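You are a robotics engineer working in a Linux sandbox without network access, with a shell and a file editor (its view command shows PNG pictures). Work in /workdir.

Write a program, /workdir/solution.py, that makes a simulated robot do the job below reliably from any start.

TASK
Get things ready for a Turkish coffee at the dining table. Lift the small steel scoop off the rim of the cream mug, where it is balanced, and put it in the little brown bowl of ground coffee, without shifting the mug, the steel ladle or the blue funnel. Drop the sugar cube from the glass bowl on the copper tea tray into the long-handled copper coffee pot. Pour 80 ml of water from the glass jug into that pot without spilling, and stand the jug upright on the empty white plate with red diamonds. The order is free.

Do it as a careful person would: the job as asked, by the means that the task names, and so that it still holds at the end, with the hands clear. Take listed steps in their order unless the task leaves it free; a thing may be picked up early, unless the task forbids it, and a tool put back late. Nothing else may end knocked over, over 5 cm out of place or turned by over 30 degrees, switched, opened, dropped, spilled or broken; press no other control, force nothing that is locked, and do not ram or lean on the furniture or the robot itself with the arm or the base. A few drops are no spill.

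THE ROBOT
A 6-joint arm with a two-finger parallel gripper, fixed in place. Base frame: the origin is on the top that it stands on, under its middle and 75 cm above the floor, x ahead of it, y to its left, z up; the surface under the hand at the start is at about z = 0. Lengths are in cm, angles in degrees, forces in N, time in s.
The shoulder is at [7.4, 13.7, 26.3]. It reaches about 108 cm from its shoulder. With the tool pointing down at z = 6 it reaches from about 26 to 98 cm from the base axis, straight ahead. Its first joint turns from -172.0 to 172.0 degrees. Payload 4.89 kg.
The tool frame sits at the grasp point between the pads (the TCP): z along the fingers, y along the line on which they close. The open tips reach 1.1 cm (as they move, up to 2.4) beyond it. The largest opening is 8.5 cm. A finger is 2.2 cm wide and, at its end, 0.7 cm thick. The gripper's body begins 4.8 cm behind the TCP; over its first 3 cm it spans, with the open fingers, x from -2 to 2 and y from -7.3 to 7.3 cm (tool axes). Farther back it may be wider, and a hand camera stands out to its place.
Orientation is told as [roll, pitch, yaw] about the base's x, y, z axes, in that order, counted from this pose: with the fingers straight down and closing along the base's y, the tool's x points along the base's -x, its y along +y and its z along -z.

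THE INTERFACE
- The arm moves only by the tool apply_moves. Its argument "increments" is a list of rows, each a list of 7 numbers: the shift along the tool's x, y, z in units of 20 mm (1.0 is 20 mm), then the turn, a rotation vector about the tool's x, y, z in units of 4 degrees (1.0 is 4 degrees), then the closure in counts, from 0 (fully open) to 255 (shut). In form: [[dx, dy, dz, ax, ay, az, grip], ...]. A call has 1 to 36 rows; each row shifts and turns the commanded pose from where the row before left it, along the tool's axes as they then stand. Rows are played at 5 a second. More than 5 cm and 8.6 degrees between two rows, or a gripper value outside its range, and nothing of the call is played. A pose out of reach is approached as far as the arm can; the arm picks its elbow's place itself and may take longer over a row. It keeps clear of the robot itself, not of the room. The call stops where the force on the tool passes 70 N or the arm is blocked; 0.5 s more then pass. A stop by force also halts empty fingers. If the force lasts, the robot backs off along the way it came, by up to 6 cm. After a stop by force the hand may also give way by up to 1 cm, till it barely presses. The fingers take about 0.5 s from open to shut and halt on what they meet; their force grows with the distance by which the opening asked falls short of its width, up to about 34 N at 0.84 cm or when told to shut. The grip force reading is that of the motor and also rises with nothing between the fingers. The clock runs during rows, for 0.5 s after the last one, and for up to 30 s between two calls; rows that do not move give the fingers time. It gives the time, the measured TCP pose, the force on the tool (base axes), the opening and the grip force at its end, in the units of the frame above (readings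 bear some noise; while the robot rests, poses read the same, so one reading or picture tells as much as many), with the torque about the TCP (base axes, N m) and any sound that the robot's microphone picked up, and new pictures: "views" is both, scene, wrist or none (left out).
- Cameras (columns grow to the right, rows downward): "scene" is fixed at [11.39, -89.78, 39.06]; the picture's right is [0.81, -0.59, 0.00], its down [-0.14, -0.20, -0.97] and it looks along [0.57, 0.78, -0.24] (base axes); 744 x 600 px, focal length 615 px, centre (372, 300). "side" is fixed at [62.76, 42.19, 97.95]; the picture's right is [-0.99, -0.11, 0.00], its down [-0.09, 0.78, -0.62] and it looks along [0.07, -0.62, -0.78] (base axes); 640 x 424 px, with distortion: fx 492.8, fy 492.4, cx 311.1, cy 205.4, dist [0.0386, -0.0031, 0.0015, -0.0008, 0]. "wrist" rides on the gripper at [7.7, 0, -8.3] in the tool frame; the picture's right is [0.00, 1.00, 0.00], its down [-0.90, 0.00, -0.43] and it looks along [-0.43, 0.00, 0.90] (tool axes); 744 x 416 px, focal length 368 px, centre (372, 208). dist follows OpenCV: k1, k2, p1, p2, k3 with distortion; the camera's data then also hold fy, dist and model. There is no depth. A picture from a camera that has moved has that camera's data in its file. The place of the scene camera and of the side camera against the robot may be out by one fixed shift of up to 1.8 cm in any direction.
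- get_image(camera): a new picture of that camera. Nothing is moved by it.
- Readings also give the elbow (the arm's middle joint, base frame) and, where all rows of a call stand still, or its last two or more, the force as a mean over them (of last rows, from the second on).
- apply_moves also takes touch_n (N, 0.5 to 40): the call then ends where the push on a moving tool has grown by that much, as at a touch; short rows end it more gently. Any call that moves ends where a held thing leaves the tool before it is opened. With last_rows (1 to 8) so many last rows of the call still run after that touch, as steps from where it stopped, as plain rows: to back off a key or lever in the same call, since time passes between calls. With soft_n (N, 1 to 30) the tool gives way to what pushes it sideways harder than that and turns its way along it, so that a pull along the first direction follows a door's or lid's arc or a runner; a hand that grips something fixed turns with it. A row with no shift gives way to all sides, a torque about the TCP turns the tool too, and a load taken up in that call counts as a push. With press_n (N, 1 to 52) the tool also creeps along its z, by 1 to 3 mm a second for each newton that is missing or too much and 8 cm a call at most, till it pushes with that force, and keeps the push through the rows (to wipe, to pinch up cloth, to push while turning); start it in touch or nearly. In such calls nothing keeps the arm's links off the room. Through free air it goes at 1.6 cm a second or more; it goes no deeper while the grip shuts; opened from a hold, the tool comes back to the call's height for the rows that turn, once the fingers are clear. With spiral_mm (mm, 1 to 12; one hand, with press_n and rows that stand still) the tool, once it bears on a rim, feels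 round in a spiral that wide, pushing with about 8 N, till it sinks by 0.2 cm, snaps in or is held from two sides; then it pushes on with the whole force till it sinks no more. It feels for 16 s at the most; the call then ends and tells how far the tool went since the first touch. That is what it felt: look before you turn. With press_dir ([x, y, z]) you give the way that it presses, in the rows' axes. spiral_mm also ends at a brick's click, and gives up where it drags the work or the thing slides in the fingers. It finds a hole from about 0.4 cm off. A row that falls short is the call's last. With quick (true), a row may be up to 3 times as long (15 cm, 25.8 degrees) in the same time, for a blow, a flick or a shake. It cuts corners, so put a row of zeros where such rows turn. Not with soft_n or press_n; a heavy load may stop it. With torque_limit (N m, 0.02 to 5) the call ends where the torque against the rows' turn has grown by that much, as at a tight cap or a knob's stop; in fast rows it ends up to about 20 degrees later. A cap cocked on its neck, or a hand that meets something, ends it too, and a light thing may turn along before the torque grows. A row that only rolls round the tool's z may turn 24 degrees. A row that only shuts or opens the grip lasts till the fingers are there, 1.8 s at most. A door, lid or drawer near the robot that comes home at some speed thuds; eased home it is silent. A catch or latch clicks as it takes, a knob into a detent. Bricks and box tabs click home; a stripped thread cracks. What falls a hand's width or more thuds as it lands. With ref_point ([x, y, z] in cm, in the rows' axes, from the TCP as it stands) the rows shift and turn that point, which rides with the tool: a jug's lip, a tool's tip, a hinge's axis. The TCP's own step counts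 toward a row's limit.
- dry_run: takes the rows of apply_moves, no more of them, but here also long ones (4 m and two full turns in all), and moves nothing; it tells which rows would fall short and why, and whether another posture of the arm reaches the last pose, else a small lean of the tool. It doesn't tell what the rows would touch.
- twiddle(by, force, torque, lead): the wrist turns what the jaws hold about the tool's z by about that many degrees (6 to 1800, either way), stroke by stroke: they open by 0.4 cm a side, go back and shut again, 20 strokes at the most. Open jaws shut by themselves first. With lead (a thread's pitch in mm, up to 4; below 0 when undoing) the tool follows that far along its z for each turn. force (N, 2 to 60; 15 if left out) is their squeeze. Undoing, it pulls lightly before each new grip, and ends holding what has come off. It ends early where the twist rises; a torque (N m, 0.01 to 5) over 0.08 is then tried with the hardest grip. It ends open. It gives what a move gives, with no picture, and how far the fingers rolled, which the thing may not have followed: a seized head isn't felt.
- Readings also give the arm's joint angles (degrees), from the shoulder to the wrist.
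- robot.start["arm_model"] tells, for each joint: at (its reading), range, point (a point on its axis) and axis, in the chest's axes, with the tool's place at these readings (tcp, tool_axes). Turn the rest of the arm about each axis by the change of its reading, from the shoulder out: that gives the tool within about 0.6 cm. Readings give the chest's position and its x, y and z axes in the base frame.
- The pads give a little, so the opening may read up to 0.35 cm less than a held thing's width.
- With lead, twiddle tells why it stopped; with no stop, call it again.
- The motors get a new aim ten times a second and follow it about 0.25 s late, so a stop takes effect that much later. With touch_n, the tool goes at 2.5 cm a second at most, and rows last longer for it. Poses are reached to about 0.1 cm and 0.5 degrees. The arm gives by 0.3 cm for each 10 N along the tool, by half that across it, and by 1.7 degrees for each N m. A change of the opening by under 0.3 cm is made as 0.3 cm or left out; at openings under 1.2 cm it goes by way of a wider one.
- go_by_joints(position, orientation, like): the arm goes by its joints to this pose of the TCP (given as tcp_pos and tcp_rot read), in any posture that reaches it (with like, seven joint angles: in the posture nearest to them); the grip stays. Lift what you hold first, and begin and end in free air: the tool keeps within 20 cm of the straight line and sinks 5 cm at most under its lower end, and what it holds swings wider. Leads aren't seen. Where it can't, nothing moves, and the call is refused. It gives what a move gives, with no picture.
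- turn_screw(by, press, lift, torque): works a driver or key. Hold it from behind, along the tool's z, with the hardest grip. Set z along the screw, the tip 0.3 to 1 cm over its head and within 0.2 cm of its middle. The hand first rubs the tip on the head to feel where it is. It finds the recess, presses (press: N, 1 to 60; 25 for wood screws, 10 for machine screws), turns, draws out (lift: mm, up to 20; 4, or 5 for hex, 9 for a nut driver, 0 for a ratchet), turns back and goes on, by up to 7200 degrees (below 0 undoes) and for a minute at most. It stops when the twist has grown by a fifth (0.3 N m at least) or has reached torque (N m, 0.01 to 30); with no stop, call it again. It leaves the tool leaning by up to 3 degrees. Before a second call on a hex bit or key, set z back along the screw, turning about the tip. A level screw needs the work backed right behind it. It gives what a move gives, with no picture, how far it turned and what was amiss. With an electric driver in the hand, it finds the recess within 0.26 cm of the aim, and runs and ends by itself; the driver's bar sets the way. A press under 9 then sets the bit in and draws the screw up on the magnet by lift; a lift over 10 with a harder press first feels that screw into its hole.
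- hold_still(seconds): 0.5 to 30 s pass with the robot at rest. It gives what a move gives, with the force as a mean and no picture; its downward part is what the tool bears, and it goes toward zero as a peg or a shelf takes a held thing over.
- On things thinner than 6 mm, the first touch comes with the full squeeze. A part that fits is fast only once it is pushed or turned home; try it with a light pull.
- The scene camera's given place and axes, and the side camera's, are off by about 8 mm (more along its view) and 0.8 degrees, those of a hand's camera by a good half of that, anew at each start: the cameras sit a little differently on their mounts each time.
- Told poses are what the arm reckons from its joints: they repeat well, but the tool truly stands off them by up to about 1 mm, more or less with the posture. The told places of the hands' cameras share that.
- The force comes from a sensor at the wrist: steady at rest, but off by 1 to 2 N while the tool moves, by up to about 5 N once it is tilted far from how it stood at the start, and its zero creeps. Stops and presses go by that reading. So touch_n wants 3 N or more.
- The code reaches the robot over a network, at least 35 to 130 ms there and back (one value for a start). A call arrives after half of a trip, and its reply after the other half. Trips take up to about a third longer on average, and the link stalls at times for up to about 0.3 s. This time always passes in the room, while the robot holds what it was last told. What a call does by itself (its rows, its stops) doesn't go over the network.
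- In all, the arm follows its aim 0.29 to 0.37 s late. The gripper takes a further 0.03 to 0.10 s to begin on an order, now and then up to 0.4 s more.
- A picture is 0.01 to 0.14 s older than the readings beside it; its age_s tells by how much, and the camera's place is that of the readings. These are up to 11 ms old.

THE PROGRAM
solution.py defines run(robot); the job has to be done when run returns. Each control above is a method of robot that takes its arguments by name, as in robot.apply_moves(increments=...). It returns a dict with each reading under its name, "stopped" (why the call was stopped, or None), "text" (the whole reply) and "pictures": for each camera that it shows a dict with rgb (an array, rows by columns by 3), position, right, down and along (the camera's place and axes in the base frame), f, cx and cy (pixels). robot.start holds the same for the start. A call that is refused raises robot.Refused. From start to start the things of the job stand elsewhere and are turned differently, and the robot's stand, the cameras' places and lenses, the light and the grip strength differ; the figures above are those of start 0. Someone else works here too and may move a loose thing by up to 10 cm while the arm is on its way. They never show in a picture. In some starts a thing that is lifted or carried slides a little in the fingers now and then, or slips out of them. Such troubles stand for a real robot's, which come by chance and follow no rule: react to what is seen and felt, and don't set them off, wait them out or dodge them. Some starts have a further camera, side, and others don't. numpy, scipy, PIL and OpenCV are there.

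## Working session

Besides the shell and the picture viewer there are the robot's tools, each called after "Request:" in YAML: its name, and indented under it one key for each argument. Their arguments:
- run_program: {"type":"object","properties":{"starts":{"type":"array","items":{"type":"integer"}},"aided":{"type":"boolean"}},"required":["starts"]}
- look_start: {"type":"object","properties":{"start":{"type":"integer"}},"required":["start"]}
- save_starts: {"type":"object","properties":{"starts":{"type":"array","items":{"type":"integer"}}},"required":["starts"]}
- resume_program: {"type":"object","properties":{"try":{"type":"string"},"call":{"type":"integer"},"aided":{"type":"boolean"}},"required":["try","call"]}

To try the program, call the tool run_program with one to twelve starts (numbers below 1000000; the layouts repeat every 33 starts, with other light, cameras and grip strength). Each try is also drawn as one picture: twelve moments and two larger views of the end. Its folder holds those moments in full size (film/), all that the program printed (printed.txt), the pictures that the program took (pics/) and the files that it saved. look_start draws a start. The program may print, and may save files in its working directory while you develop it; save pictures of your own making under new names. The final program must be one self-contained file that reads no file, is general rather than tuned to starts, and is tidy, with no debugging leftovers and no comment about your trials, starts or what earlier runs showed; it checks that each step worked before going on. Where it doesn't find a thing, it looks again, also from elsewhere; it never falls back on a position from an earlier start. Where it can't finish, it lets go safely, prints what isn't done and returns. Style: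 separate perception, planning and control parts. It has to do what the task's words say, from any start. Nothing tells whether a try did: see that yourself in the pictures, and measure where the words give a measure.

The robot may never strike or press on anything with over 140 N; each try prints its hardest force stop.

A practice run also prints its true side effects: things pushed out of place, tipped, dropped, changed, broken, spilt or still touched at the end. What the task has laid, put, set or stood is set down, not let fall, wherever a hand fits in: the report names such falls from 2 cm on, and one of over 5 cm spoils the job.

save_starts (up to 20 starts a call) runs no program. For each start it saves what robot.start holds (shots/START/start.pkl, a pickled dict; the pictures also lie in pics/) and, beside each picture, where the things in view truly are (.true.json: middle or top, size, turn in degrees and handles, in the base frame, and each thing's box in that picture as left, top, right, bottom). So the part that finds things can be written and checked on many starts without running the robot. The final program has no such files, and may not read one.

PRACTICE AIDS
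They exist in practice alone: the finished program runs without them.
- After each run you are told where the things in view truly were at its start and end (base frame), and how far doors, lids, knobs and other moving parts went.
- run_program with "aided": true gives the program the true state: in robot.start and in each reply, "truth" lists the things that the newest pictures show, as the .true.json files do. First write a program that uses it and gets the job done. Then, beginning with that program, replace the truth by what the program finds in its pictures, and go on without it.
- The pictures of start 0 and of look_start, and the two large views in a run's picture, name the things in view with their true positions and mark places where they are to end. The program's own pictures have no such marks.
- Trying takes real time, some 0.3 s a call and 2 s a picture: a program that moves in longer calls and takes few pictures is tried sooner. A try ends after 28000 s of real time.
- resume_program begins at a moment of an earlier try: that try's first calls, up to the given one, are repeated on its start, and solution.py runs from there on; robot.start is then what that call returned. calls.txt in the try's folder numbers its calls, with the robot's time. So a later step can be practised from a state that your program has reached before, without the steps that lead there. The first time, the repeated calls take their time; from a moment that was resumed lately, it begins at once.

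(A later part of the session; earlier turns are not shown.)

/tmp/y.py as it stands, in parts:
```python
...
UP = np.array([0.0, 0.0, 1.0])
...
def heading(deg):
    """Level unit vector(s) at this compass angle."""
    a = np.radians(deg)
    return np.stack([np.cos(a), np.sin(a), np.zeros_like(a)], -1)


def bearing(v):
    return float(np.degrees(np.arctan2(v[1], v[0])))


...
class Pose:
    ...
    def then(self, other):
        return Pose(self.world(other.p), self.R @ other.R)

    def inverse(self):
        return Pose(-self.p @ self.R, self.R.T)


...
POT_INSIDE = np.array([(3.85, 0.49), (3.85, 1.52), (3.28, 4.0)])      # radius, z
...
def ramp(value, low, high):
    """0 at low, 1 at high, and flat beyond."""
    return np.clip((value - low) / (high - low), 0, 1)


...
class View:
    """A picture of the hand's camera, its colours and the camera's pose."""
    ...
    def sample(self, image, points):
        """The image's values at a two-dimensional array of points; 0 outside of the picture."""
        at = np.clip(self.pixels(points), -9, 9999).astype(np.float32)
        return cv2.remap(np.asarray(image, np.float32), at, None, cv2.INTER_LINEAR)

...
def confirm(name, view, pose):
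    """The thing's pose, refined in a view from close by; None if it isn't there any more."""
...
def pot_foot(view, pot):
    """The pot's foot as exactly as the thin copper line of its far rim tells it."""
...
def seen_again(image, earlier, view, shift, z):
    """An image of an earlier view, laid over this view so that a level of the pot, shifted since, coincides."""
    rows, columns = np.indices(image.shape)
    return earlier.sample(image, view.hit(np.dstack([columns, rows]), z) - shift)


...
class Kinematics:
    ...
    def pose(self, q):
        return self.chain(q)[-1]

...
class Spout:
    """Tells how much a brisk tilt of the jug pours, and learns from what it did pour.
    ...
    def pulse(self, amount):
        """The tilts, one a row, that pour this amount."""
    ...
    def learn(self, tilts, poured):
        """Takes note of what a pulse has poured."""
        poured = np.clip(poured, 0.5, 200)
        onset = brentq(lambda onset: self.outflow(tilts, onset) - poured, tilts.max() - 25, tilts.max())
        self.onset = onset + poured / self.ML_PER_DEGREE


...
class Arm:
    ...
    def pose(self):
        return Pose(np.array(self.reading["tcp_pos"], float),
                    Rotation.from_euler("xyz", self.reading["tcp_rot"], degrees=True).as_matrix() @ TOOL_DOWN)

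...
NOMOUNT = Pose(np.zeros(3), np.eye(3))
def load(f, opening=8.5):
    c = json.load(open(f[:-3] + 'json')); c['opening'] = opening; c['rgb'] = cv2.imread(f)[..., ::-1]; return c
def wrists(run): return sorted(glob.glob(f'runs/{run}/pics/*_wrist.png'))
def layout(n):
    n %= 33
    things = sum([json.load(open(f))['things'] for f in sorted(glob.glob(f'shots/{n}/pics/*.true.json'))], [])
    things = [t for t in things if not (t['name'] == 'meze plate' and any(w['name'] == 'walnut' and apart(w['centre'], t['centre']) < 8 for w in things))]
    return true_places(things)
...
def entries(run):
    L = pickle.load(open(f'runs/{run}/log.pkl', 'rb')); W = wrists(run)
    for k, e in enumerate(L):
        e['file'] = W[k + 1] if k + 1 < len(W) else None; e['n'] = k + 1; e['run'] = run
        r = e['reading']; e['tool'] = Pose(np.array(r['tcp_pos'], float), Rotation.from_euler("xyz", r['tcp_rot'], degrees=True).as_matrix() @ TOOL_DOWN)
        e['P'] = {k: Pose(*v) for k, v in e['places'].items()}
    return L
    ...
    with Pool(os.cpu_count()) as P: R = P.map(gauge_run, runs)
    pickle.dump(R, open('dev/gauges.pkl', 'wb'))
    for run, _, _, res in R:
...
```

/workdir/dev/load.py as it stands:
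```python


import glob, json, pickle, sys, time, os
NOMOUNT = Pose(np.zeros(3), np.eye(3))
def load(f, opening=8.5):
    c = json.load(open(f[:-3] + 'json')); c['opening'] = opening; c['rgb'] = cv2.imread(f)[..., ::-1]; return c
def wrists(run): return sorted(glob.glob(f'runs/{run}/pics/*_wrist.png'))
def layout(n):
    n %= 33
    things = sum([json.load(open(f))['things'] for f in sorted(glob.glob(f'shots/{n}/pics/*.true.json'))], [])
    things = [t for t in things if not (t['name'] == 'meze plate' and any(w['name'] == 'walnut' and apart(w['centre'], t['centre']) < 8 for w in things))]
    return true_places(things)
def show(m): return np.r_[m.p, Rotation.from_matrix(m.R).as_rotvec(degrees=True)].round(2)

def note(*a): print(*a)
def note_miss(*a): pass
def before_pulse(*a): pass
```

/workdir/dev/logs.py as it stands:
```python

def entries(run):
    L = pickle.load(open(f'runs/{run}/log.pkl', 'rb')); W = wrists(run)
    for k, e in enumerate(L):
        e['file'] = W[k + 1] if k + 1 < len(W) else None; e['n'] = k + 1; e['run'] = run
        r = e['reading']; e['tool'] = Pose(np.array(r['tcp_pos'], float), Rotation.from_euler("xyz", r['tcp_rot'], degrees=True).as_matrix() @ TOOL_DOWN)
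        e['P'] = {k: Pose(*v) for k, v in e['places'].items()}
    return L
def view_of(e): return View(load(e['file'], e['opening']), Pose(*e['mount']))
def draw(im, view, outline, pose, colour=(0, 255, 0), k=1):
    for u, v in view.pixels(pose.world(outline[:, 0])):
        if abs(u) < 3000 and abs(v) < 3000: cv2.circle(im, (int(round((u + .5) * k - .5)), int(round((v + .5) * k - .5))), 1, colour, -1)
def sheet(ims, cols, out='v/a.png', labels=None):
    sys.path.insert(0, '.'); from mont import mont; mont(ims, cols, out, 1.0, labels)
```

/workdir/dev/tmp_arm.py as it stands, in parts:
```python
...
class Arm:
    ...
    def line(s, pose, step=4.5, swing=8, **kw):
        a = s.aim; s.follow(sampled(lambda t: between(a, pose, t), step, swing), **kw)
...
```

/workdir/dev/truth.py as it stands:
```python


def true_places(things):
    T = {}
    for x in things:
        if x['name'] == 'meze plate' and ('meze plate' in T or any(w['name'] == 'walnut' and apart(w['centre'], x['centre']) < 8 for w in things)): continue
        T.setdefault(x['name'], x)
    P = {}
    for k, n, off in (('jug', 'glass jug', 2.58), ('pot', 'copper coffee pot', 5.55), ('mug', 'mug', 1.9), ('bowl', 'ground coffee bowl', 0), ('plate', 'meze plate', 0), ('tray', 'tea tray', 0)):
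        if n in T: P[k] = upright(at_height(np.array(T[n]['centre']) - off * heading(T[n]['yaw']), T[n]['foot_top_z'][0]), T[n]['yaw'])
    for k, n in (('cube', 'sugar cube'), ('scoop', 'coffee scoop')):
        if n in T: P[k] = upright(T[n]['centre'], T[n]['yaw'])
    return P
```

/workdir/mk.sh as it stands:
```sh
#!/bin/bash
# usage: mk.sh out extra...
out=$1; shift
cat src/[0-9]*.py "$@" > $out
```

```bash
cd /workdir && cat runs/028_start*/printed.txt | cut -c1-100 | head -30; ls runs | grep -E "^02[6-8]" | tr '\n' ' '; grep -h POURED runs/028_start*/notes.txt | cut -c1-90; tail -3 runs/033_start507/calls.txt; ls /tmp/*.py | head -50; grep -l "empty_pot(" /tmp/*.py dev/*.py runs/02[67]*/solution.py
```

```text
All done, with 84 ml in the pot.
emptied 0.0 [45. 40. 42.] 1.09
All done, with 84 ml in the pot.
emptied 0.0 [45. 40. 42.] 1.09
All done, with 79 ml in the pot.
emptied 0.0 [45. 40. 42.] 0.71
All done, with 77 ml in the pot.
emptied 0.0 [45. 40. 42.] 1.05
All done, with 78 ml in the pot.
emptied 0.0 [45. 40. 42.] 1.07
All done, with 83 ml in the pot.
emptied 0.0 [45. 40. 42.] 1.08
Trouble: the jug has slid too far in the fingers to pour from it
All done, with 78 ml in the pot.
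emptied 0.0 [45. 40. 42.] 0.92
All done, with 78 ml in the pot.
emptied 0.0 [45. 40. 42.] 1.09
All done, with 80 ml in the pot.
emptied 0.0 [45. 40. 42.] 1.01
All done, with 79 ml in the pot.
emptied 2.4290973916012306 [ 35. -60.  42.] 1.09
All done, with 76 ml in the pot.
emptied 2.4311769873192333 [ 35. -60.  42.] 1.12
All done, with 86 ml in the pot.
emptied 1.1614143303578608 [ 35. -60.  42.] 1.08
027_start200 028_start200 028_start201 028_start202 028_start203 028_start204 028_start205 028_start206 028_start207 028_start208 028_start221 028_start225 028_start227 150 POURED 51.6 total gauge 51.6 expected 49.6 onset 62.8 -> was 62.67 tilts [56.31, 57.81
171 POURED 32.8 total gauge 84.4 expected 28.4 onset 64.62 -> was 64.23 tilts [57.87, 59.3
145 POURED 45.6 total gauge 45.6 expected 49.6 onset 64.47 -> was 64.72 tilts [57.98, 59.4
166 POURED 38.9 total gauge 84.5 expected 34.4 onset 66.44 -> was 66.09 tilts [59.66, 61.1
151 POURED 44.9 total gauge 44.9 expected 49.6 onset 65.04 -> was 65.34 tilts [58.55, 60.0
172 POURED 34.1 total gauge 79.0 expected 35.1 onset 67.04 -> was 67.12 tilts [60.31, 61.8
149 POURED 51.2 total gauge 51.2 expected 49.6 onset 63.91 -> was 63.81 tilts [57.42, 58.9
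170 POURED 25.9 total gauge 77.1 expected 28.8 onset 65.74 -> was 66.01 tilts [59.02, 60.5
134 POURED 36.1 total gauge 36.1 expected 49.6 onset 61.29 -> was 62.18 tilts [54.8, 56.3,
154 POURED 42.1 total gauge 78.2 expected 43.9 onset 63.55 -> was 63.67 tilts [57.03, 58.5
142 POURED 49.1 total gauge 49.1 expected 49.6 onset 66.4 -> was 66.43 tilts [59.91, 61.41
163 POURED 25.9 total gauge 75.0 expected 30.9 onset 68.28 -> was 68.74 tilts [61.76, 63.2
184 POURED 8.1 total gauge 83.1 expected 5.0 onset 69.72 -> was 69.08 tilts [61.46, 62.96,
144 POURED 41.4 total gauge 41.4 expected 49.6 onset 66.87 -> was 67.41 tilts [60.38, 61.8
238 POURED 36.9 total gauge 78.3 expected 38.6 onset 68.97 -> was 69.1 tilts [62.51, 64.01
150 POURED 50.6 total gauge 50.6 expected 49.6 onset 64.33 -> was 64.27 tilts [57.84, 59.3
171 POURED 27.8 total gauge 78.4 expected 29.4 onset 66.18 -> was 66.32 tilts [59.51, 61.0
145 POURED 54.6 total gauge 54.6 expected 49.6 onset 66.68 -> was 66.37 tilts [60.19, 61.6
166 POURED 25.1 total gauge 79.7 expected 25.4 onset 68.43 -> was 68.46 tilts [61.39, 62.8
130 POURED 51.8 total gauge 51.8 expected 49.6 onset 64.74 -> was 64.6 tilts [58.25, 59.75
151 POURED 27.2 total gauge 79.0 expected 28.2 onset 66.55 -> was 66.65 tilts [59.78, 61.2
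132 POURED 46.2 total gauge 46.2 expected 49.6 onset 67.6 -> was 67.82 tilts [61.11, 62.61
153 POURED 29.9 total gauge 76.1 expected 33.8 onset 69.56 -> was 69.88 tilts [62.74, 64.2
148 POURED 42.2 total gauge 42.2 expected 49.6 onset 68.0 -> was 68.49 tilts [61.51, 63.01
171 POURED 43.9 total gauge 86.1 expected 37.8 onset 70.08 -> was 69.62 tilts [63.56, 65.0
141 331.7 s apply_moves
142 334.4 s apply_moves
143 334.4 s get_image
/tmp/clean.py
/tmp/e.py
/tmp/emp.py
/tmp/hack.py
/tmp/meas.py
/tmp/p1.py
/tmp/sheet.py
/tmp/t.py
/tmp/x.py
/tmp/x10.py
/tmp/x11.py
/tmp/x12.py
/tmp/x13.py
/tmp/x14.py
/tmp/x2.py
/tmp/x3.py
/tmp/x4.py
/tmp/x5.py
/tmp/x6.py
/tmp/x7.py
/tmp/x8.py
/tmp/x9.py
/tmp/y.py
/tmp/y10.py
/tmp/y5.py
/tmp/y6.py
/tmp/y7.py
/tmp/y8.py
/tmp/y9.py
/tmp/emp.py
/tmp/meas.py
dev/e11.py
dev/empty.py
runs/027_start200/solution.py
```

```bash
cd /workdir && cat > /tmp/x.py <<'E'

import matplotlib; matplotlib.use('Agg'); import matplotlib.pyplot as plt
R = {r[0]: r for r in pickle.load(open('dev/gauges.pkl', 'rb'))}
runs = ['033_start507', '033_start504', '033_start508', '030_start430', '030_start458', '030_start429']
fig, ax = plt.subplots(len(runs), 4, figsize=(16, 13))
for row, run in zip(ax, runs):
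    _, p, Rm, res = R[run]; mount = Pose(p, Rm); pot = layout(int(run[-3:]))['pot']
    seq = [res[0]]
    for f, w in res[1:]:
        if w and abs(w - (seq[-1][1] or 0)) > 3.5: seq.append((f, w))
    v0 = View(load(seq[0][0], .5), mount); p0 = confirm('pot', v0, pot)
    for a, (f, w) in zip(row, seq[1:]):
        view = View(load(f, .5), mount); foot = pot_foot(view, confirm('pot', view, pot))
        tint = view.warmth - seen_again(v0.warmth, v0, view, foot - pot_foot(v0, p0), 2.0)
        h = np.arange(0.49, 4, 0.02); r = np.interp(h, POT_INSIDE[:, 1], POT_INSIDE[:, 0])
        ang = bearing(foot - view.pose.p) + np.linspace(-60, 60, 121)
        wall = foot + r[:, None, None] * heading(ang) + h[:, None, None] * UP
        vol = cumulative_trapezoid(np.pi * r ** 2, h, initial=0)
        im = view.sample(tint, wall); a.pcolormesh(np.linspace(-60, 60, 121), vol, im, vmin=-.2, vmax=.1, cmap='gray'); a.axhline(w, c='r', lw=.6); a.set_title(f'{run[-3:]} {w:.0f}')
        row[3].plot(vol, im[:, 24:-24].mean(1)); row[3].axvline(w, lw=.5)
plt.tight_layout(); plt.savefig('v/a.png', dpi=90)
E
./mk.sh /tmp/y.py dev/truth.py dev/load.py dev/logs.py /tmp/x.py && python3 /tmp/y.py
```

```text
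Traceback (most recent call last):
  File "/tmp/y.py", line 1648, in <module>
    import matplotlib; matplotlib.use('Agg'); import matplotlib.pyplot as plt
    ^^^^^^^^^^^^^^^^^
ModuleNotFoundError: No module named 'matplotlib'
```

View /workdir/v/a.png

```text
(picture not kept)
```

```bash
cd /workdir && cat /tmp/meas.py | cut -c1-250 | head -30; cat > /tmp/x.py <<'E'

R = {r[0]: r for r in pickle.load(open('dev/gauges.pkl', 'rb'))}
runs = ['033_start507', '033_start504', '030_start430', '030_start458', '030_start429']
rows = []
for run in runs:
    _, p, Rm, res = R[run]; mount = Pose(p, Rm); pot = layout(int(run[-3:]))['pot']
    seq = [res[0]]
    for f, w in res[1:]:
        if w and abs(w - (seq[-1][1] or 0)) > 3.5: seq.append((f, w))
    v0 = View(load(seq[0][0], .5), mount); p0 = confirm('pot', v0, pot); ims = []; plot = np.full((176, 300, 3), 255, np.uint8)
    for k, (f, w) in enumerate(seq[1:]):
        view = View(load(f, .5), mount); foot = pot_foot(view, confirm('pot', view, pot))
        tint = view.warmth - seen_again(v0.warmth, v0, view, foot - pot_foot(v0, p0), 2.0)
        h = np.arange(0.49, 4, 0.02); r = np.interp(h, POT_INSIDE[:, 1], POT_INSIDE[:, 0])
        ang = bearing(foot - view.pose.p) + np.linspace(-60, 60, 300)
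        wall = foot + r[:, None, None] * heading(ang) + h[:, None, None] * UP
        vol = cumulative_trapezoid(np.pi * r ** 2, h, initial=0)
        im = view.sample(tint, wall); g = np.dstack([np.uint8(ramp(im, -.2, .1) * 255)] * 3)
        y = int(np.searchsorted(vol, w)); g[y, :30] = g[y, -30:] = (0, 0, 255)
        for m in (40, 60, 80, 100): g[int(np.searchsorted(vol, m)), :8] = (0, 255, 0)
        g = np.ascontiguousarray(g[::-1]); cv2.putText(g, f'{run[-3:]} {w:.0f}', (5, 15), 0, .5, (0, 255, 255), 1); ims.append(g)
        cv2.polylines(plot, [np.c_[200 + im[:, 60:-60].mean(1) * 1000, 175 - np.arange(len(h))].astype(np.int32)], False, [(255, 0, 0), (0, 150, 0), (0, 0, 255)][k])
        plot[175 - y, :30] = [(255, 0, 0), (0, 150, 0), (0, 0, 255)][k]
    rows.append(np.hstack((ims + [ims[0] * 0] * 3)[:3] + [plot]))
cv2.imwrite('v/a.png', np.vstack(rows))
E
./mk.sh /tmp/y.py dev/truth.py dev/load.py dev/logs.py /tmp/x.py && python3 /tmp/y.py
```

```text
TABLE = [(200, [82.17, -28.51, 28.0], {'arm_model': {'at': [-7.55, -1.42, 0.0, 103.5, 102.07, 90.0, -7.53], 'range': [[-170.0, 170.0], [-95.0, 112.0], [0.0, 0.0], [2.0, 164.0], [-66.0, 273.0], [-170.0, 170.0], [-175.0, 175.0]], 'point': [[6.0, 0.0, 0
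def run(robot):
    r = robot.hold_still(seconds=0.5)
    cam = np.array(robot.get_image(camera='wrist')['pictures']['wrist']['position'])
    s, c, st, (pot, py, jug, jy, mug, my) = min(TABLE, key=lambda e: np.linalg.norm(cam - e[1]))
    kin = Kinematics(st); a = Arm(robot, kin); a.reading = r
    f = lambda m, y, o: upright(np.array([*m, 0.0]) - o * heading(y), y)
    places = dict(pot=f(pot, py, 5.55), jug=f(jug, jy, 2.58), mug=f(mug, my, 1.9))
    print('MEASURING ONLY, start', s)
    empty_pot(a, Planner(kin, places), places['pot'].p, py)
```

View /workdir/v/a.png

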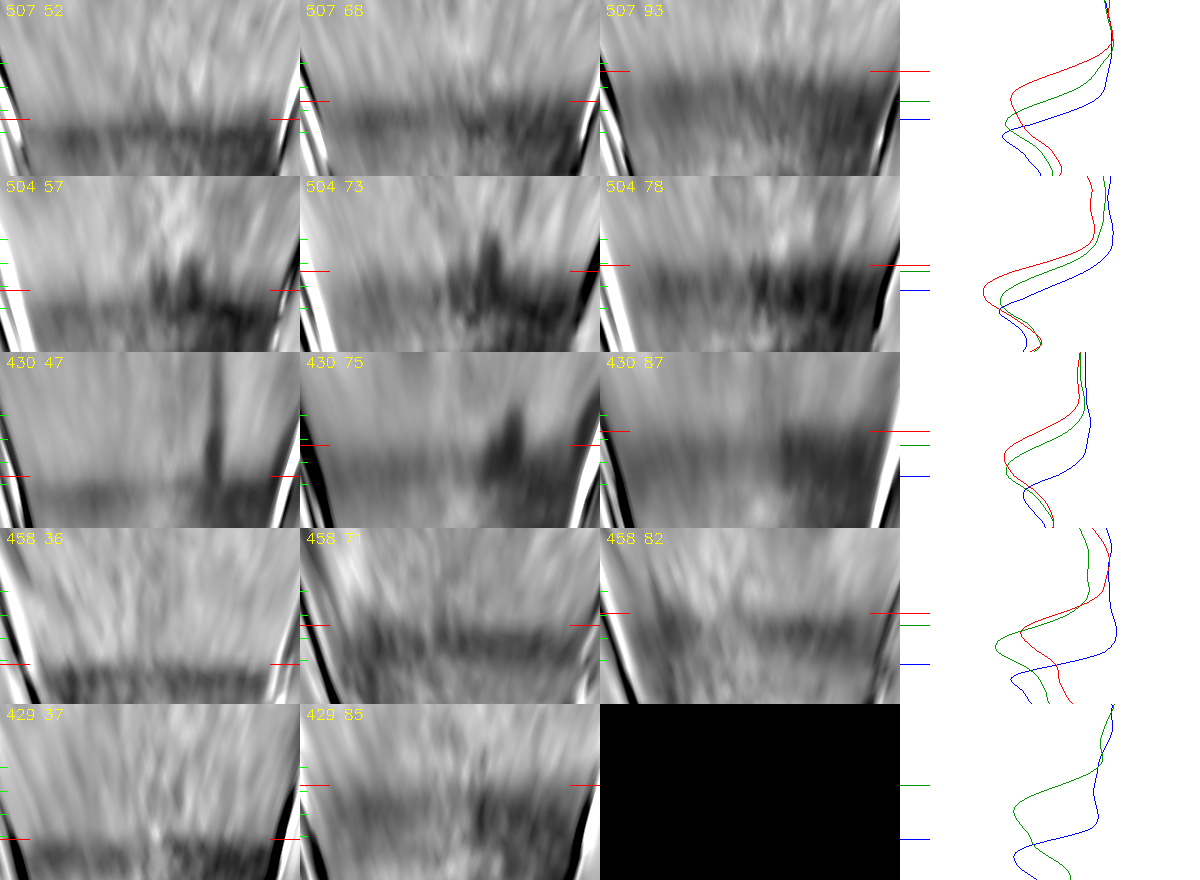

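```bash
cd /workdir && cat src/60_arm.py; grep -n "def pouring" -B2 -A16 src/50_plan.py; grep -n "def pour_course" -A22 src/50_plan.py;  cat > /tmp/x.py <<'E'

R = pickle.load(open('dev/gauges.pkl', 'rb'))
CAM = Pose(np.array([7.7, 0, -8.3]), np.array([[0, 1, 0], [-.9, 0, -.43], [-.43, 0, .9]]).T)
data = []
for run, p, Rm, res in R:
    W = wrists(run); told = lambda f: View(load(f), NOMOUNT).told
    sp = Spout(7.3); water = 0; line = []; prev = res[0][0]; first = None
    for f, w in res[1:]:
        k = W.index(f); pre = W[k - 1]
        a, b = told(pre), told(W[k - 2])
        if w is None or k - 2 < 0 or W[k - 2] not in [x for x, _ in res] or pre in [x for x, _ in res]: continue
        wanted = 80 - water; amount = wanted if wanted < 45 else .62 * wanted
        if wanted < 4: continue
        tilts = sp.pulse(amount); w = max(w, water)
        up = a.R.T @ UP
        if first is None: first = up, tilts[0]
        got = np.degrees(np.arccos(np.clip(up @ first[0], -1, 1)))
        line.append(f'{amount:4.0f}->{w - water:3.0f} dtilt {tilts[0] - first[1]:5.2f} {got:5.2f} |')
        sp.learn(tilts, w - water); water = w
    print(run[-3:], *line)
E
./mk.sh /tmp/y.py dev/truth.py dev/load.py dev/logs.py /tmp/x.py && python3 /tmp/y.py
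```

```text
# ======================================================================================================================
# Control
# ======================================================================================================================

BRISK, STEADY, GENTLE, FEELING = (4.5, 8.0), (3.0, 6.0), (1.5, 4.0), (0.6, 2.0)     # cm and degrees a row
OPEN, SHUT = 8.5, 0.0
ANY_WIDTH = (-1.0, 10.0)


def paced(way, pace):
    """Stretches of poses along a way, each from rest to rest and short enough for one call."""
    marks = eased(40)
    poses = [way(0.0)] + [way(t) for t in marks]
    rows = np.cumsum([0] + [max(np.linalg.norm(b.p - a.p) / pace[0], np.linalg.norm(turn_between(a.R, b.R)) / pace[1],
                                1e-6) for a, b in zip(poses, poses[1:])])
    count = int(rows[-1] / 22) + 1
    shares = eased(int(rows[-1] / count * np.pi / 2) + 1)
    return [[way(t) for t in np.interp((k + shares) / count * rows[-1], rows, np.r_[0, marks])] for k in range(count)]


class Arm:
    """Turns poses into the robot's calls and keeps its newest readings."""

    def __init__(self, robot, kinematics):
        self.robot, self.kin = robot, kinematics
        self.reading = robot.start
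        self.opening = OPEN
        self.widths = ANY_WIDTH     # between which the load is held as it should be

    @property
    def pose(self):
        return Pose(np.array(self.reading["tcp_pos"], float),
                    Rotation.from_euler("xyz", self.reading["tcp_rot"], degrees=True).as_matrix() @ TOOL_DOWN)

    @property
    def posture(self):
        return self.kin.joints(self.pose, strict=False)

    @property
    def width(self):
        return self.reading["gripper_width"]

    def play(self, poses, **options):
        """One call through these poses. Tells why it stopped short, or None."""
        counts = float(np.interp(self.opening, [0, 3.47, 4.16, 8.5], [255, 150, 130, 0]))
        rows = [[*(a.local(b.p) / 2).tolist(), *(turn_between(a.R, b.R) / 4).tolist(), counts]
                for a, b in zip([self.pose] + poses, poses)]
        try:
            self.reading = self.robot.apply_moves(increments=rows, views="none", **options)
        except self.robot.Refused as refusal:
            raise Trouble(f"a move was refused: {refusal}") from refusal
        if not self.widths[0] < self.width < self.widths[1]:
            raise Trouble("the load has slipped in the fingers or out of them")
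        if not self.reading["stopped"] and np.linalg.norm(self.pose.p - poses[-1].p) > 1.5:
            return "the arm fell short of its aim"
        return self.reading["stopped"]

    def move_rows(self, poses):
        stop = self.play(poses)
        if stop:
            raise Trouble(stop)

    def move(self, way, pace):
        for poses in paced(way, pace):
            self.move_rows(poses)

    def straight(self, pose, pace=STEADY):
        self.move(between(self.pose, pose), pace)

    def feel(self, pose, force):
        """Goes straight toward the pose till it meets this force. Tells whether it did."""
        return any(self.play(poses, touch_n=force) for poses in paced(between(self.pose, pose), FEELING))

    def lower(self, pose, doubt, force):
        """Steps down through the doubt about the pose's height and a bit more, till the load rests with this force."""
        self.straight(pose.shifted(doubt * UP), GENTLE)
        hanging = self.lift()
        for height in np.arange(doubt - 0.25, -doubt - 0.6, -0.25):
            if self.play([pose.shifted(height * UP)]) or self.reading["contact_force"][2] - hanging > force:
                return True
        return False

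    def grip(self, opening):
        self.opening = opening
        self.play([self.pose] * 3)

    def lift(self):
        """The mean upward force on the tool over a short rest."""
        self.reading = self.robot.hold_still(seconds=0.5)
        return self.reading["mean force"][2]

    def picture(self):
        return dict(self.robot.get_image(camera="wrist")["pictures"]["wrist"], opening=self.width)
47-
48-
49:def pouring(pot, course, tilt):
50-    """The jug's pose (x toward the fingers), tilted toward this compass angle with its lip over the pot."""
51-    R = turn(heading(course + 90), tilt) @ turn(UP, course + 180)
52-    under_lip = np.max((JUG_PROFILE - JUG_PROFILE[-1]) @ [np.sin(np.radians(tilt)), -np.cos(np.radians(tilt))])
53-    foot = np.interp(tilt, [20, 52], [CARRY_HEIGHT, 4.5])
54-    over_rim = (POT_RIM + LIP_AHEAD) / np.tan(np.radians(max(tilt, 45))) + 1.1
55-    lip = at_height(pot + LIP_AHEAD * heading(course), max(POT_HEIGHT + over_rim, foot + under_lip))
56-    return Pose(lip - R @ [-JUG_RIM, 0, JUG_HEIGHT], R)
57-
58-
59-class Planner:
60-    """Chooses postures and ways that keep the arm, the hand and its load clear of the things on the table."""
61-
62-    def __init__(self, kinematics, places):
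63-        self.kin = kinematics
64-        self.places = places
65-        self.load = NO_BALLS
175:    def pour_course(self, pinch, handle):
176-        """Cost and compass angle of the best way to tilt the jug over the pot; pinch is the tool in the jug's frame."""
177-        pot, shape, best = self.places["pot"].p, jug_balls(handle), (np.inf, None)
178-        for course in np.arange(0, 360, 5.0):
179-            jugs = [pouring(pot, course, tilt) for tilt in POUR_TILTS]
180-            cost = self.strain([jug.then(pinch) for jug in jugs], ["jug"], moved(shape, pinch.inverse()))
181-            if cost < best[0]:
182-                swept = np.vstack([moved(shape, jug) for jug in jugs])
183-                gap = self.gap(swept, ["jug", "pot"])
184-                if gap > 1.2 and self.gap(swept, ["jug"]) > 0.9:
185-                    best = min(best, (cost + max(0, 4 - gap) ** 2, course), key=lambda b: b[0])
186-        return best
187-
188-    def standing(self, pinch, handle):
189-        """Cost and pose, in the plate's frame, for the best way to stand the jug there."""
190-        plate, shape, options = self.places["plate"], jug_balls(handle), []
191-        for short in (0, 0.5, 1.0):
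192-            for yaw in range(0, 360, 10):
193-                jug = upright(plate.p + PLATE_FLOOR * UP + short * unit(at_height(self.kin.base - plate.p, 0)), yaw)
194-                tool = jug.then(pinch)
195-                cost = self.strain([tool, tool.shifted(JUG_LIFT * UP)], ["jug"], moved(shape, pinch.inverse()))
196-                if np.isfinite(cost):
197-                    gap = self.gap(moved(shape, jug.shifted(4 * UP)), ["jug", "plate"])
200   50-> 45 dtilt  0.00  0.00 |   35-> 36 dtilt  1.71  1.37 |
201   50-> 47 dtilt  0.00  0.00 |   33-> 26 dtilt  1.52  0.95 |    7-> 12 dtilt  2.14  2.13 |
202   50-> 42 dtilt  0.00  0.00 |   38-> 40 dtilt  2.09  1.48 |
203   50-> 48 dtilt  0.00  0.00 |   32-> 32 dtilt  1.95  1.59 |
204   50-> 40 dtilt  0.00  0.00 |   40-> 34 dtilt  2.24  2.44 |    6-> 11 dtilt  2.33  2.76 |
205   50-> 44 dtilt  0.00  0.00 |   36-> 33 dtilt  1.83  1.88 |
206   50-> 46 dtilt  0.00  0.00 |   34-> 29 dtilt  1.60  1.68 |
207   50-> 50 dtilt  0.00  0.00 |   30-> 34 dtilt  1.76  1.69 |
208   50-> 50 dtilt  0.00  0.00 |   30-> 35 dtilt  1.72  2.13 |
221   50-> 48 dtilt  0.00  0.00 |   32-> 31 dtilt  1.45  1.61 |
225   50-> 46 dtilt  0.00  0.00 |   34-> 32 dtilt  1.65  1.76 |
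227   50-> 46 dtilt  0.00  0.00 |   34-> 28 dtilt  1.59  0.31 |    6->  6 dtilt  1.85  0.48 |
308   50-> 45 dtilt  0.00  0.00 |   35-> 34 dtilt  1.73  1.41 |
309   50-> 48 dtilt  0.00  0.00 |   32-> 37 dtilt  1.45  1.37 |
310   50-> 42 dtilt  0.00  0.00 |   38-> 40 dtilt  2.03  2.10 |
311   50-> 52 dtilt  0.00  0.00 |   28-> 30 dtilt  1.50  1.58 |
312   50-> 45 dtilt  0.00  0.00 |   35-> 35 dtilt  1.77  2.01 |
313   50-> 51 dtilt  0.00  0.00 |   29-> 30 dtilt  1.60  2.10 |
314   50-> 52 dtilt  0.00  0.00 |   28-> 29 dtilt  1.56  1.28 |
315   50-> 51 dtilt  0.00  0.00 |   29-> 25 dtilt  1.62  0.87 |
316   50-> 49 dtilt  0.00  0.00 |   31-> 34 dtilt  1.90  2.04 |
317   50-> 49 dtilt  0.00  0.00 |   31-> 29 dtilt  1.87  1.63 |
318   50-> 53 dtilt  0.00  0.00 |   27-> 28 dtilt  1.37  1.53 |
319   50-> 46 dtilt  0.00  0.00 |   34-> 34 dtilt  1.66  1.60 |
429   50-> 37 dtilt  0.00  0.00 |   43-> 48 dtilt  2.15  2.21 |
430   50-> 47 dtilt  0.00  0.00 |   33-> 28 dtilt  1.57  1.86 |    5-> 12 dtilt  1.72  1.73 |
452   50-> 41 dtilt  0.00  0.00 |   39-> 35 dtilt  2.18  1.58 |    4->  5 dtilt  1.82  1.45 |
453   50-> 46 dtilt  0.00  0.00 |   34-> 36 dtilt  1.63  1.87 |
454   50-> 50 dtilt  0.00  0.00 |   30-> 34 dtilt  1.74  1.48 |
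455   50-> 47 dtilt  0.00  0.00 |   33-> 34 dtilt  1.58  1.80 |
456   50-> 43 dtilt  0.00  0.00 |   37-> 40 dtilt  1.98  1.47 |
457   50-> 54 dtilt  0.00  0.00 |   26-> 33 dtilt  1.22  1.26 |
458   50-> 36 dtilt  0.00  0.00 |   44-> 35 dtilt  2.23  1.58 |    9-> 10 dtilt  3.15  2.49 |
459   50-> 45 dtilt  0.00  0.00 |   35-> 36 dtilt  1.73  1.88 |
460   50-> 49 dtilt  0.00  0.00 |   31-> 28 dtilt  1.81  1.72 |
461   50-> 52 dtilt  0.00  0.00 |   28-> 32 dtilt  1.48  1.91 |
500   50-> 41 dtilt  0.00  0.00 |   39-> 35 dtilt  2.14  3.41 |
501   50-> 46 dtilt  0.00  0.00 |   34-> 31 dtilt  1.65  1.70 |
502   50-> 47 dtilt  0.00  0.00 |   33-> 32 dtilt  1.50  2.52 |
503   50-> 48 dtilt  0.00  0.00 |   32-> 32 dtilt  1.48  1.68 |
504   50-> 57 dtilt  0.00  0.00 |   23-> 17 dtilt  1.66  1.69 |    7->  5 dtilt  1.67  1.98 |
505   50-> 55 dtilt  0.00  0.00 |   25-> 30 dtilt  1.12  1.33 |
506   50-> 49 dtilt  0.00  0.00 |   31-> 37 dtilt  1.90  1.54 |
507   50-> 52 dtilt  0.00  0.00 |   28-> 16 dtilt  1.53  0.94 |   12-> 26 dtilt  3.27  2.59 |
508   50-> 54 dtilt  0.00  0.00 |   26-> 18 dtilt  1.25  0.71 |    8-> 10 dtilt  1.98  1.11 |
518   50-> 51 dtilt  0.00  0.00 |   29-> 29 dtilt  1.64  1.70 |
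522   50-> 38 dtilt  0.00  0.00 |   42-> 38 dtilt  2.00  2.03 |
524   50-> 49 dtilt  0.00  0.00 |   31-> 27 dtilt  1.83  2.33 |
```

```bash
cd /workdir && cat > /tmp/x.py <<'E'

import re
for d in sorted(glob.glob('runs/028_start*')) + sorted(glob.glob('runs/024_start*')):
    run = os.path.basename(d); L = entries(run)
    P = [(float(m[1]), float(m[2]), eval(m[3])) for m in re.finditer(r'POURED (\S+) total gauge \S+ expected (\S+) .* tilts (\[.*\])', open(d + '/notes.txt').read())]
    E = [e for e in L if e['tag'].endswith('tip') or '/tip' in e['tag']]
    line = []
    if len(E) != len(P): line.append('??')
    for e, (got, exp, tilts) in zip(E, P):
        pinch = Pose(e['hold'][1], e['hold'][2]); jug = e['tool'].then(pinch.inverse())
        t = np.degrees(np.arccos(jug.R[2, 2])); tr = [x for x in e['truth'] or [] if x['name'] == 'glass jug']
        line.append(f"{exp:3.0f}->{got:3.0f} read {t - tilts[0]:5.2f} true {tr[0]['tilt'] - tilts[0] if tr else np.nan:5.2f} |")
    print(run[-3:], *line)
print(E[0]['reading'])
E
./mk.sh /tmp/y.py dev/truth.py dev/load.py dev/logs.py /tmp/x.py && python3 /tmp/y.py | cut -c1-600; grep -n "def eased" -A4 src/10_head.py
```

```text
200  50-> 52 read -0.61 true -1.31 |  28-> 33 read -0.27 true -0.87 |
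201  50-> 46 read -0.28 true -0.98 |  34-> 39 read -0.16 true -0.66 |
202  50-> 45 read -0.43 true -1.55 |  35-> 34 read -0.39 true -1.31 |
203  50-> 51 read -0.42 true -1.42 |  29-> 26 read -0.12 true -1.02 |
204  50-> 36 read -0.30 true -0.80 |  44-> 42 read -0.33 true -1.03 |
205  50-> 49 read -0.41 true -0.91 |  31-> 26 read  0.14 true -0.76 |   5->  8 read -0.36 true -1.46 |
206 ??  50-> 41 read -0.38 true -0.38 |  39-> 37 read -0.47 true -0.51 |
207  50-> 51 read -0.24 true -0.84 |  29-> 28 read -0.01 true -0.51 |
208  50-> 55 read -0.49 true -1.19 |  25-> 25 read -0.49 true -1.39 |
221  50-> 52 read -0.05 true -0.25 |  28-> 27 read  0.02 true -0.78 |
225  50-> 46 read -0.11 true -1.11 |  34-> 30 read -0.34 true -0.74 |
227  50-> 42 read -0.37 true -1.51 |  38-> 44 read -0.09 true -0.56 |
100 ??
101 ??
102 ??
103 ??
104 ??
122 ??
128 ??
t22 ??
t25 ??
t28 ??
t31 ??
t32 ??
{'stopped': None, 't': 182.3, 'tcp_pos': [81.58, -36.43, 19.02], 'tcp_rot': [59.0, 0.2, -35.0], 'contact_force': [-2.2, 1.1, -7.8], 'moment': [-0.56, 0.2, -0.31], 'gripper_width': 0.43, 'grasp_force': 28.4, 'joint angles': [-49.3, 58.0, 0.0, 52.2, 87.7, 33.9, -26.3], 'elbow': [30.0, -26.9, 48.79], "joints allow a turn about the tool's z of": [200.0, -150.0], 'chest position': [0.01, 0.01, 26.28], 'chest axes': [[1.0, 0.0, -0.0003], [0.0, 1.0, 0.0001], [0.0003, -0.0001, 1.0]]}
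75:def eased(count):
76-    """Fractions of a way, from rest to rest."""
77-    return (1 - np.cos(np.pi * np.arange(1, count + 1) / count)) / 2
78-
79-
```

```bash
cd /workdir && cat > /tmp/x.py <<'E'

import re
R = pickle.load(open('dev/gauges.pkl', 'rb'))
data = []
for run, p, Rm, res in R:
    W = wrists(run); told = lambda f: Rotation.from_matrix(np.column_stack([json.load(open(f[:-3] + 'json'))[k] for k in ('right', 'down', 'along')])).as_matrix()
    sp = Spout(7.3); o0 = sp.onset; water = 0; seq = []; first = None; files = [x for x, _ in res]; last = None
    for f, w in res[1:]:
        k = W.index(f); pre = W[k - 1]
        if w is None or W[k - 2] not in files or pre in files: continue
        wanted = 80 - water; amount = wanted if wanted < 45 else .62 * wanted
        if wanted < 4: continue
        tilts = sp.pulse(amount); w = max(w, water); up = told(pre).T @ UP
        if first is None: first = up, tilts[0]
        got = np.degrees(np.arccos(np.clip(up @ first[0], -1, 1)))
        sp.learn(tilts, w - water); regrip = last is not None and k - last > 3; last = k
        seq.append((sp.onset - w / 26.5 - o0, got - (tilts[0] - first[1]), regrip, amount, w - water)); water = w
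    data.append((run[-3:], seq))
for d in sorted(glob.glob('runs/028_start*')):
    P = [(float(m[1]), float(m[2]), float(m[3]), float(m[4]), float(m[5])) for m in re.finditer(r'POURED (\S+) total gauge (\S+) expected (\S+) onset (\S+) -> was (\S+)', open(d + '/notes.txt').read())]
    data.append(('a' + d[-3:], [(was - (tot - got) / 26.5 - P[0][3], np.nan, False, exp, got) for got, tot, exp, o, was in P]))
pickle.dump(data, open('dev/onsets.pkl', 'wb'))
A = np.array([(s[0][0], s[1][0], s[1][1], s[1][2]) for _, s in data], float)
print('mean', np.nanmean(A, 0).round(2), 'sd', np.nanstd(A, 0).round(2))
def fit(X, y):
    X = np.column_stack([np.ones(len(y))] + X); c = np.linalg.lstsq(X, y, rcond=None)[0]; print('coef', c.round(2), 'resid sd', np.std(y - X @ c).round(3), 'n', len(y))
print('now', np.std(A[:, 1] - A[:, 0]).round(3)); fit([A[:, 0]], A[:, 1])
B = A[(A[:, 3] == 0) & np.isfinite(A[:, 2]) & (A[:, 2] > -1)]; fit([B[:, 0]], B[:, 1]); fit([B[:, 0], B[:, 2]], B[:, 1])
for n, s in data:
    if len(s) > 2: print(n, np.round([x[0] for x in s], 2), [x[2] for x in s], np.round([x[3:] for x in s]).tolist())
E
./mk.sh /tmp/y.py /tmp/x.py dev/load.py /tmp/x.py 2>/dev/null; ./mk.sh /tmp/y.py dev/truth.py dev/load.py /tmp/x.py && python3 /tmp/y.py | cut -c1-300
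```

```text
mean [ 0.15  0.22 -0.03  0.13] sd [0.3  0.48 0.44 0.34]
now 0.356
coef [0.05 1.07] resid sd 0.356 n 60
coef [0.05 1.12] resid sd 0.387 n 39
coef [ 0.02  1.03 -0.62] resid sd 0.335 n 39
201 [ 0.16  0.74 -0.1 ] [False, False, True] [[50.0, 47.0], [33.0, 26.0], [7.0, 12.0]]
204 [0.6  1.07 0.08] [False, False, False] [[50.0, 40.0], [40.0, 34.0], [6.0, 11.0]]
227 [0.2  0.67 0.7 ] [False, False, False] [[50.0, 46.0], [34.0, 28.0], [6.0, 6.0]]
430 [ 0.19  0.62 -0.7 ] [False, True, False] [[50.0, 47.0], [33.0, 28.0], [5.0, 12.0]]
452 [0.56 0.9  0.75] [False, False, False] [[50.0, 41.0], [39.0, 35.0], [4.0, 5.0]]
458 [0.89 1.5  1.17] [False, False, False] [[50.0, 36.0], [44.0, 35.0], [9.0, 10.0]]
504 [-0.44  0.32  0.78] [False, False, True] [[50.0, 57.0], [23.0, 17.0], [7.0, 5.0]]
507 [-0.14  1.11 -0.63] [False, False, False] [[50.0, 52.0], [28.0, 16.0], [12.0, 26.0]]
508 [-0.29  0.47  0.1 ] [False, False, True] [[50.0, 54.0], [26.0, 18.0], [8.0, 10.0]]
a205 [ 0.03  0.49 -0.15] [False, False, False] [[50.0, 49.0], [31.0, 26.0], [5.0, 8.0]]
```

```bash
cd /workdir && python3 - <<'E'
import cv2, numpy as np, glob
def L(f,t):
    i=cv2.imread(f); i=cv2.resize(i,(int(i.shape[1]*416/i.shape[0]),416)); o=np.zeros((416,744,3),np.uint8); o[:,:min(744,i.shape[1])]=i[:,:744]; cv2.putText(o,t,(5,20),0,0.7,(0,255,255),2); return o
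d='runs/033_start524/'
ims=[L(d+'pics/119_wrist.png','524 119'),L(d+'pics/134_wrist.png','524 134'),L(d+'film/11_398s.png','524 end'),L(d+'film/09_290s.png','524 290s'),L('runs/032_start201/pics/063_wrist.png','032/201 063'),L('runs/032_start201/pics/065_wrist.png','032/201 065')]
cv2.imwrite('v/a.png',np.vstack([np.hstack(ims[i:i+2]) for i in (0,2,4)]))
E
sed -n 95,116p runs/033_start524/calls.txt | tr '\n' ';'; sed -n 1,116p src/34_locate.py; grep -n "PLATE" src/15_things.py
```

```text
95 261.1 s apply_moves;96 262.2 s hold_still;97 263.5 s apply_moves;98 264.4 s apply_moves;99 265.3 s apply_moves;100 266.2 s apply_moves;101 267.2 s apply_moves;102 268.1 s apply_moves;103 271.4 s apply_moves;104 273.9 s apply_moves;105 275.6 s apply_moves;106 277.2 s apply_moves;107 277.3 s get_image;108 283.2 s apply_moves;109 283.3 s get_image;110 285.7 s apply_moves;111 285.8 s get_image;112 290.1 s apply_moves;113 290.1 s get_image;114 292.5 s apply_moves;115 292.6 s get_image;116 295.0 s apply_moves;

def square(side, z=0.0, spacing=0.2):
    return strokes(side / np.sqrt(2) * heading(45.0 + 90 * np.arange(5)) + z * UP, spacing)


JUG_HANDLE_OUTLINE = np.vstack([bar((5.4, 14.6), (10, 14.1), 0.3), bar((5.4, 14.6), (10, 14.1), 0.9),
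                                bar((10, 13.5), (9.6, 7), 0.8)])
OUTLINES = {
    "jug": np.vstack([circle(4.85, JUG_HEIGHT), circle(4.6, JUG_HEIGHT)]),
    "pot": circle(3.52, POT_HEIGHT),
    "plate": np.vstack([circle(8.55, PLATE_HEIGHT), circle(8.03, 2.3), circle(7.77, 2.2)]),
    "bowl": circle(BOWL_RIM, BOWL_HEIGHT),
    "tray": circle(TRAY_RIM, TRAY_HEIGHT),
    "cube": square(CUBE_SIDE),
    "scoop": np.vstack([circle(SCOOP_CUP_RIM, 0, SCOOP_CUP, 32), bar((-2.2, 0), (SCOOP_END, 0), SCOOP_HANDLE),
                        strokes([(SCOOP_END, -0.45, 0), (SCOOP_END, 0.45, 0)], 0.15)]),
}


def yawed(yaws):
    return Rotation.from_euler("z", np.reshape(yaws, (-1, 1)), degrees=True).as_matrix()


def sightings(name, views, near, reach, step=0.15):
    """The likeliest (evidence, foot) pairs for a round thing within reach of a point."""
    points = lifted(grid(near, reach + 15, step), near[2])
    scores = round_thing_map(name, views, points, step) * (np.linalg.norm(points - near, axis=2) < reach)
    return peaks(scores, points, 4, 3.0)


def jug_handle(views, foot):
    yaws = np.arange(0, 360, 1.0)
    scores = outline_scores(views, JUG_HANDLE_OUTLINE, np.tile(foot, (360, 1)), yawed(yaws), 1.5)
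    return scores.max(), yaws[scores.argmax()]


def pot_handle(views, foot):
    yaws, along = np.arange(0, 360, 1.0), np.arange(4.5, 14.5, 0.25)[:, None]
    points = foot + along * heading(yaws)[:, None] + (7.8 + 0.15 * along) * UP
    scores = np.mean([view.sample(brass(view), points) for view in views], axis=(0, 2))
    scores = gaussian_filter1d(scores, 2, mode="wrap")
    return scores.max(), yaws[scores.argmax()]


def locate_round(name, views, near, reach):
    """The pose of a round thing within reach of a point, or None."""
    evidence, foot = sightings(name, views, near, reach)[0]
    if evidence < 0.3:
        return None
    foot = fit_outline(views, OUTLINES[name], upright(foot), [0.15, 0.15, 0, 0, 0, 0])[1].p
    evidence, yaw = {"jug": jug_handle, "pot": pot_handle}.get(name, lambda *_: (1.0, 0.0))(views, foot)
    return upright(foot, yaw) if evidence > 0.09 else None


def scoop_about(views, foot, rest):
    """Score and pose of the scoop that best fits a way of resting, turned any way about this place."""
    feet, yaws = lifted(grid(foot, 0.6, 0.3), 0).reshape(-1, 3), np.arange(0, 360, 3.0)
    places = (feet[:, None] + yawed(yaws) @ rest.p).reshape(-1, 3)
    axes = np.tile(yawed(yaws) @ rest.R, (len(feet), 1, 1))
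    k = np.argmax(outline_scores(views, OUTLINES["scoop"], places, axes, 2.0))
    tilt = 1.0 if len(views) > 1 else 0.0
    return fit_outline(views, OUTLINES["scoop"], Pose(places[k], axes[k]), [0.2, 0.2, 0.2 * tilt, 0, tilt, 1.5])


def locate_scoop(views, near, reach):
    """The pose of the scoop within reach of a point, on the mug or else on the table, or None."""
    for name, rest, least in (("mug", SCOOP_ON_MUG, 0.35), ("cup", SCOOP_ON_TABLE, 0.4)):
        feet = sightings(name, views, at_height(near, 0), reach + rest.p[0])
        score, pose = max((scoop_about(views, foot, rest) for _, foot in feet), key=lambda fit: fit[0])
        if score > least:
            return pose
    return None


def best_square(views, near, reach, shade=None, step=0.1):
    """Score and pose of the best fit for the cube's top within reach of a point, of a given shade if need be."""
    points, view = lifted(grid(near, reach + 2, step), near[2]), views[0]
    scores = square_map(view, points, CUBE_SIDE, step) * (np.linalg.norm(points - near, axis=2) < reach)
    if shade:
        scores *= ramp(ring_mean(view, shade(view), points, 0, 0.7, step), 0.6, 0.9)
    yaws, doubt, fits = np.arange(0, 90, 3.0), [0.1, 0.1, 0.4 if len(views) > 1 else 0, 0, 0, 3], []
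    for _, top in peaks(scores, points, 3, 1.5):
        yaw = yaws[np.argmax(outline_scores([view], OUTLINES["cube"], np.tile(top, (30, 1)), yawed(yaws), 2.0))]
        fits.append(fit_outline(views, OUTLINES["cube"], upright(top, yaw), doubt))
    return max(fits, key=lambda fit: fit[0])


def locate_cube(views, near, reach):
    """The pose of the sugar cube within reach of a point, or None."""
    score, pose = best_square(views, at_height(near, CUBE_TOP), reach, white)
    return pose if score > 0.43 else None


def cube_in_pot(view, pot):
    """Whether a view from above shows the cube on the pot's floor."""
    return best_square([view], at_height(pot.p, CUBE_HEIGHT), POT_INSIDE[0, 0])[0] > 0.4


def sugar_bowl_round(cube, views):
    """The middle of the glass bowl that the cube lies in, or None."""
    feet = lifted(grid(cube.p, 2.4, 0.15), 0).reshape(-1, 3)
    scores = outline_scores(views, circle(SUGAR_BOWL_RIM, SUGAR_BOWL_HEIGHT), feet, yawed(np.zeros(len(feet))), 1.5)
    return feet[scores.argmax()] if scores.max() > 0.25 else None


def locate(name, views, near, reach):
    if name == "scoop":
        return locate_scoop(views, near, reach)
    return locate_cube(views, near, reach) if name == "cube" else locate_round(name, views, near, reach)


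def in_sight(view, outline, pose):
    return outline[view.sees(pose.world(outline[:, :1]))[:, 0]]


17:PLATE_RIM, PLATE_HEIGHT, PLATE_FLOOR = 8.5, 2.5, 1.0
```

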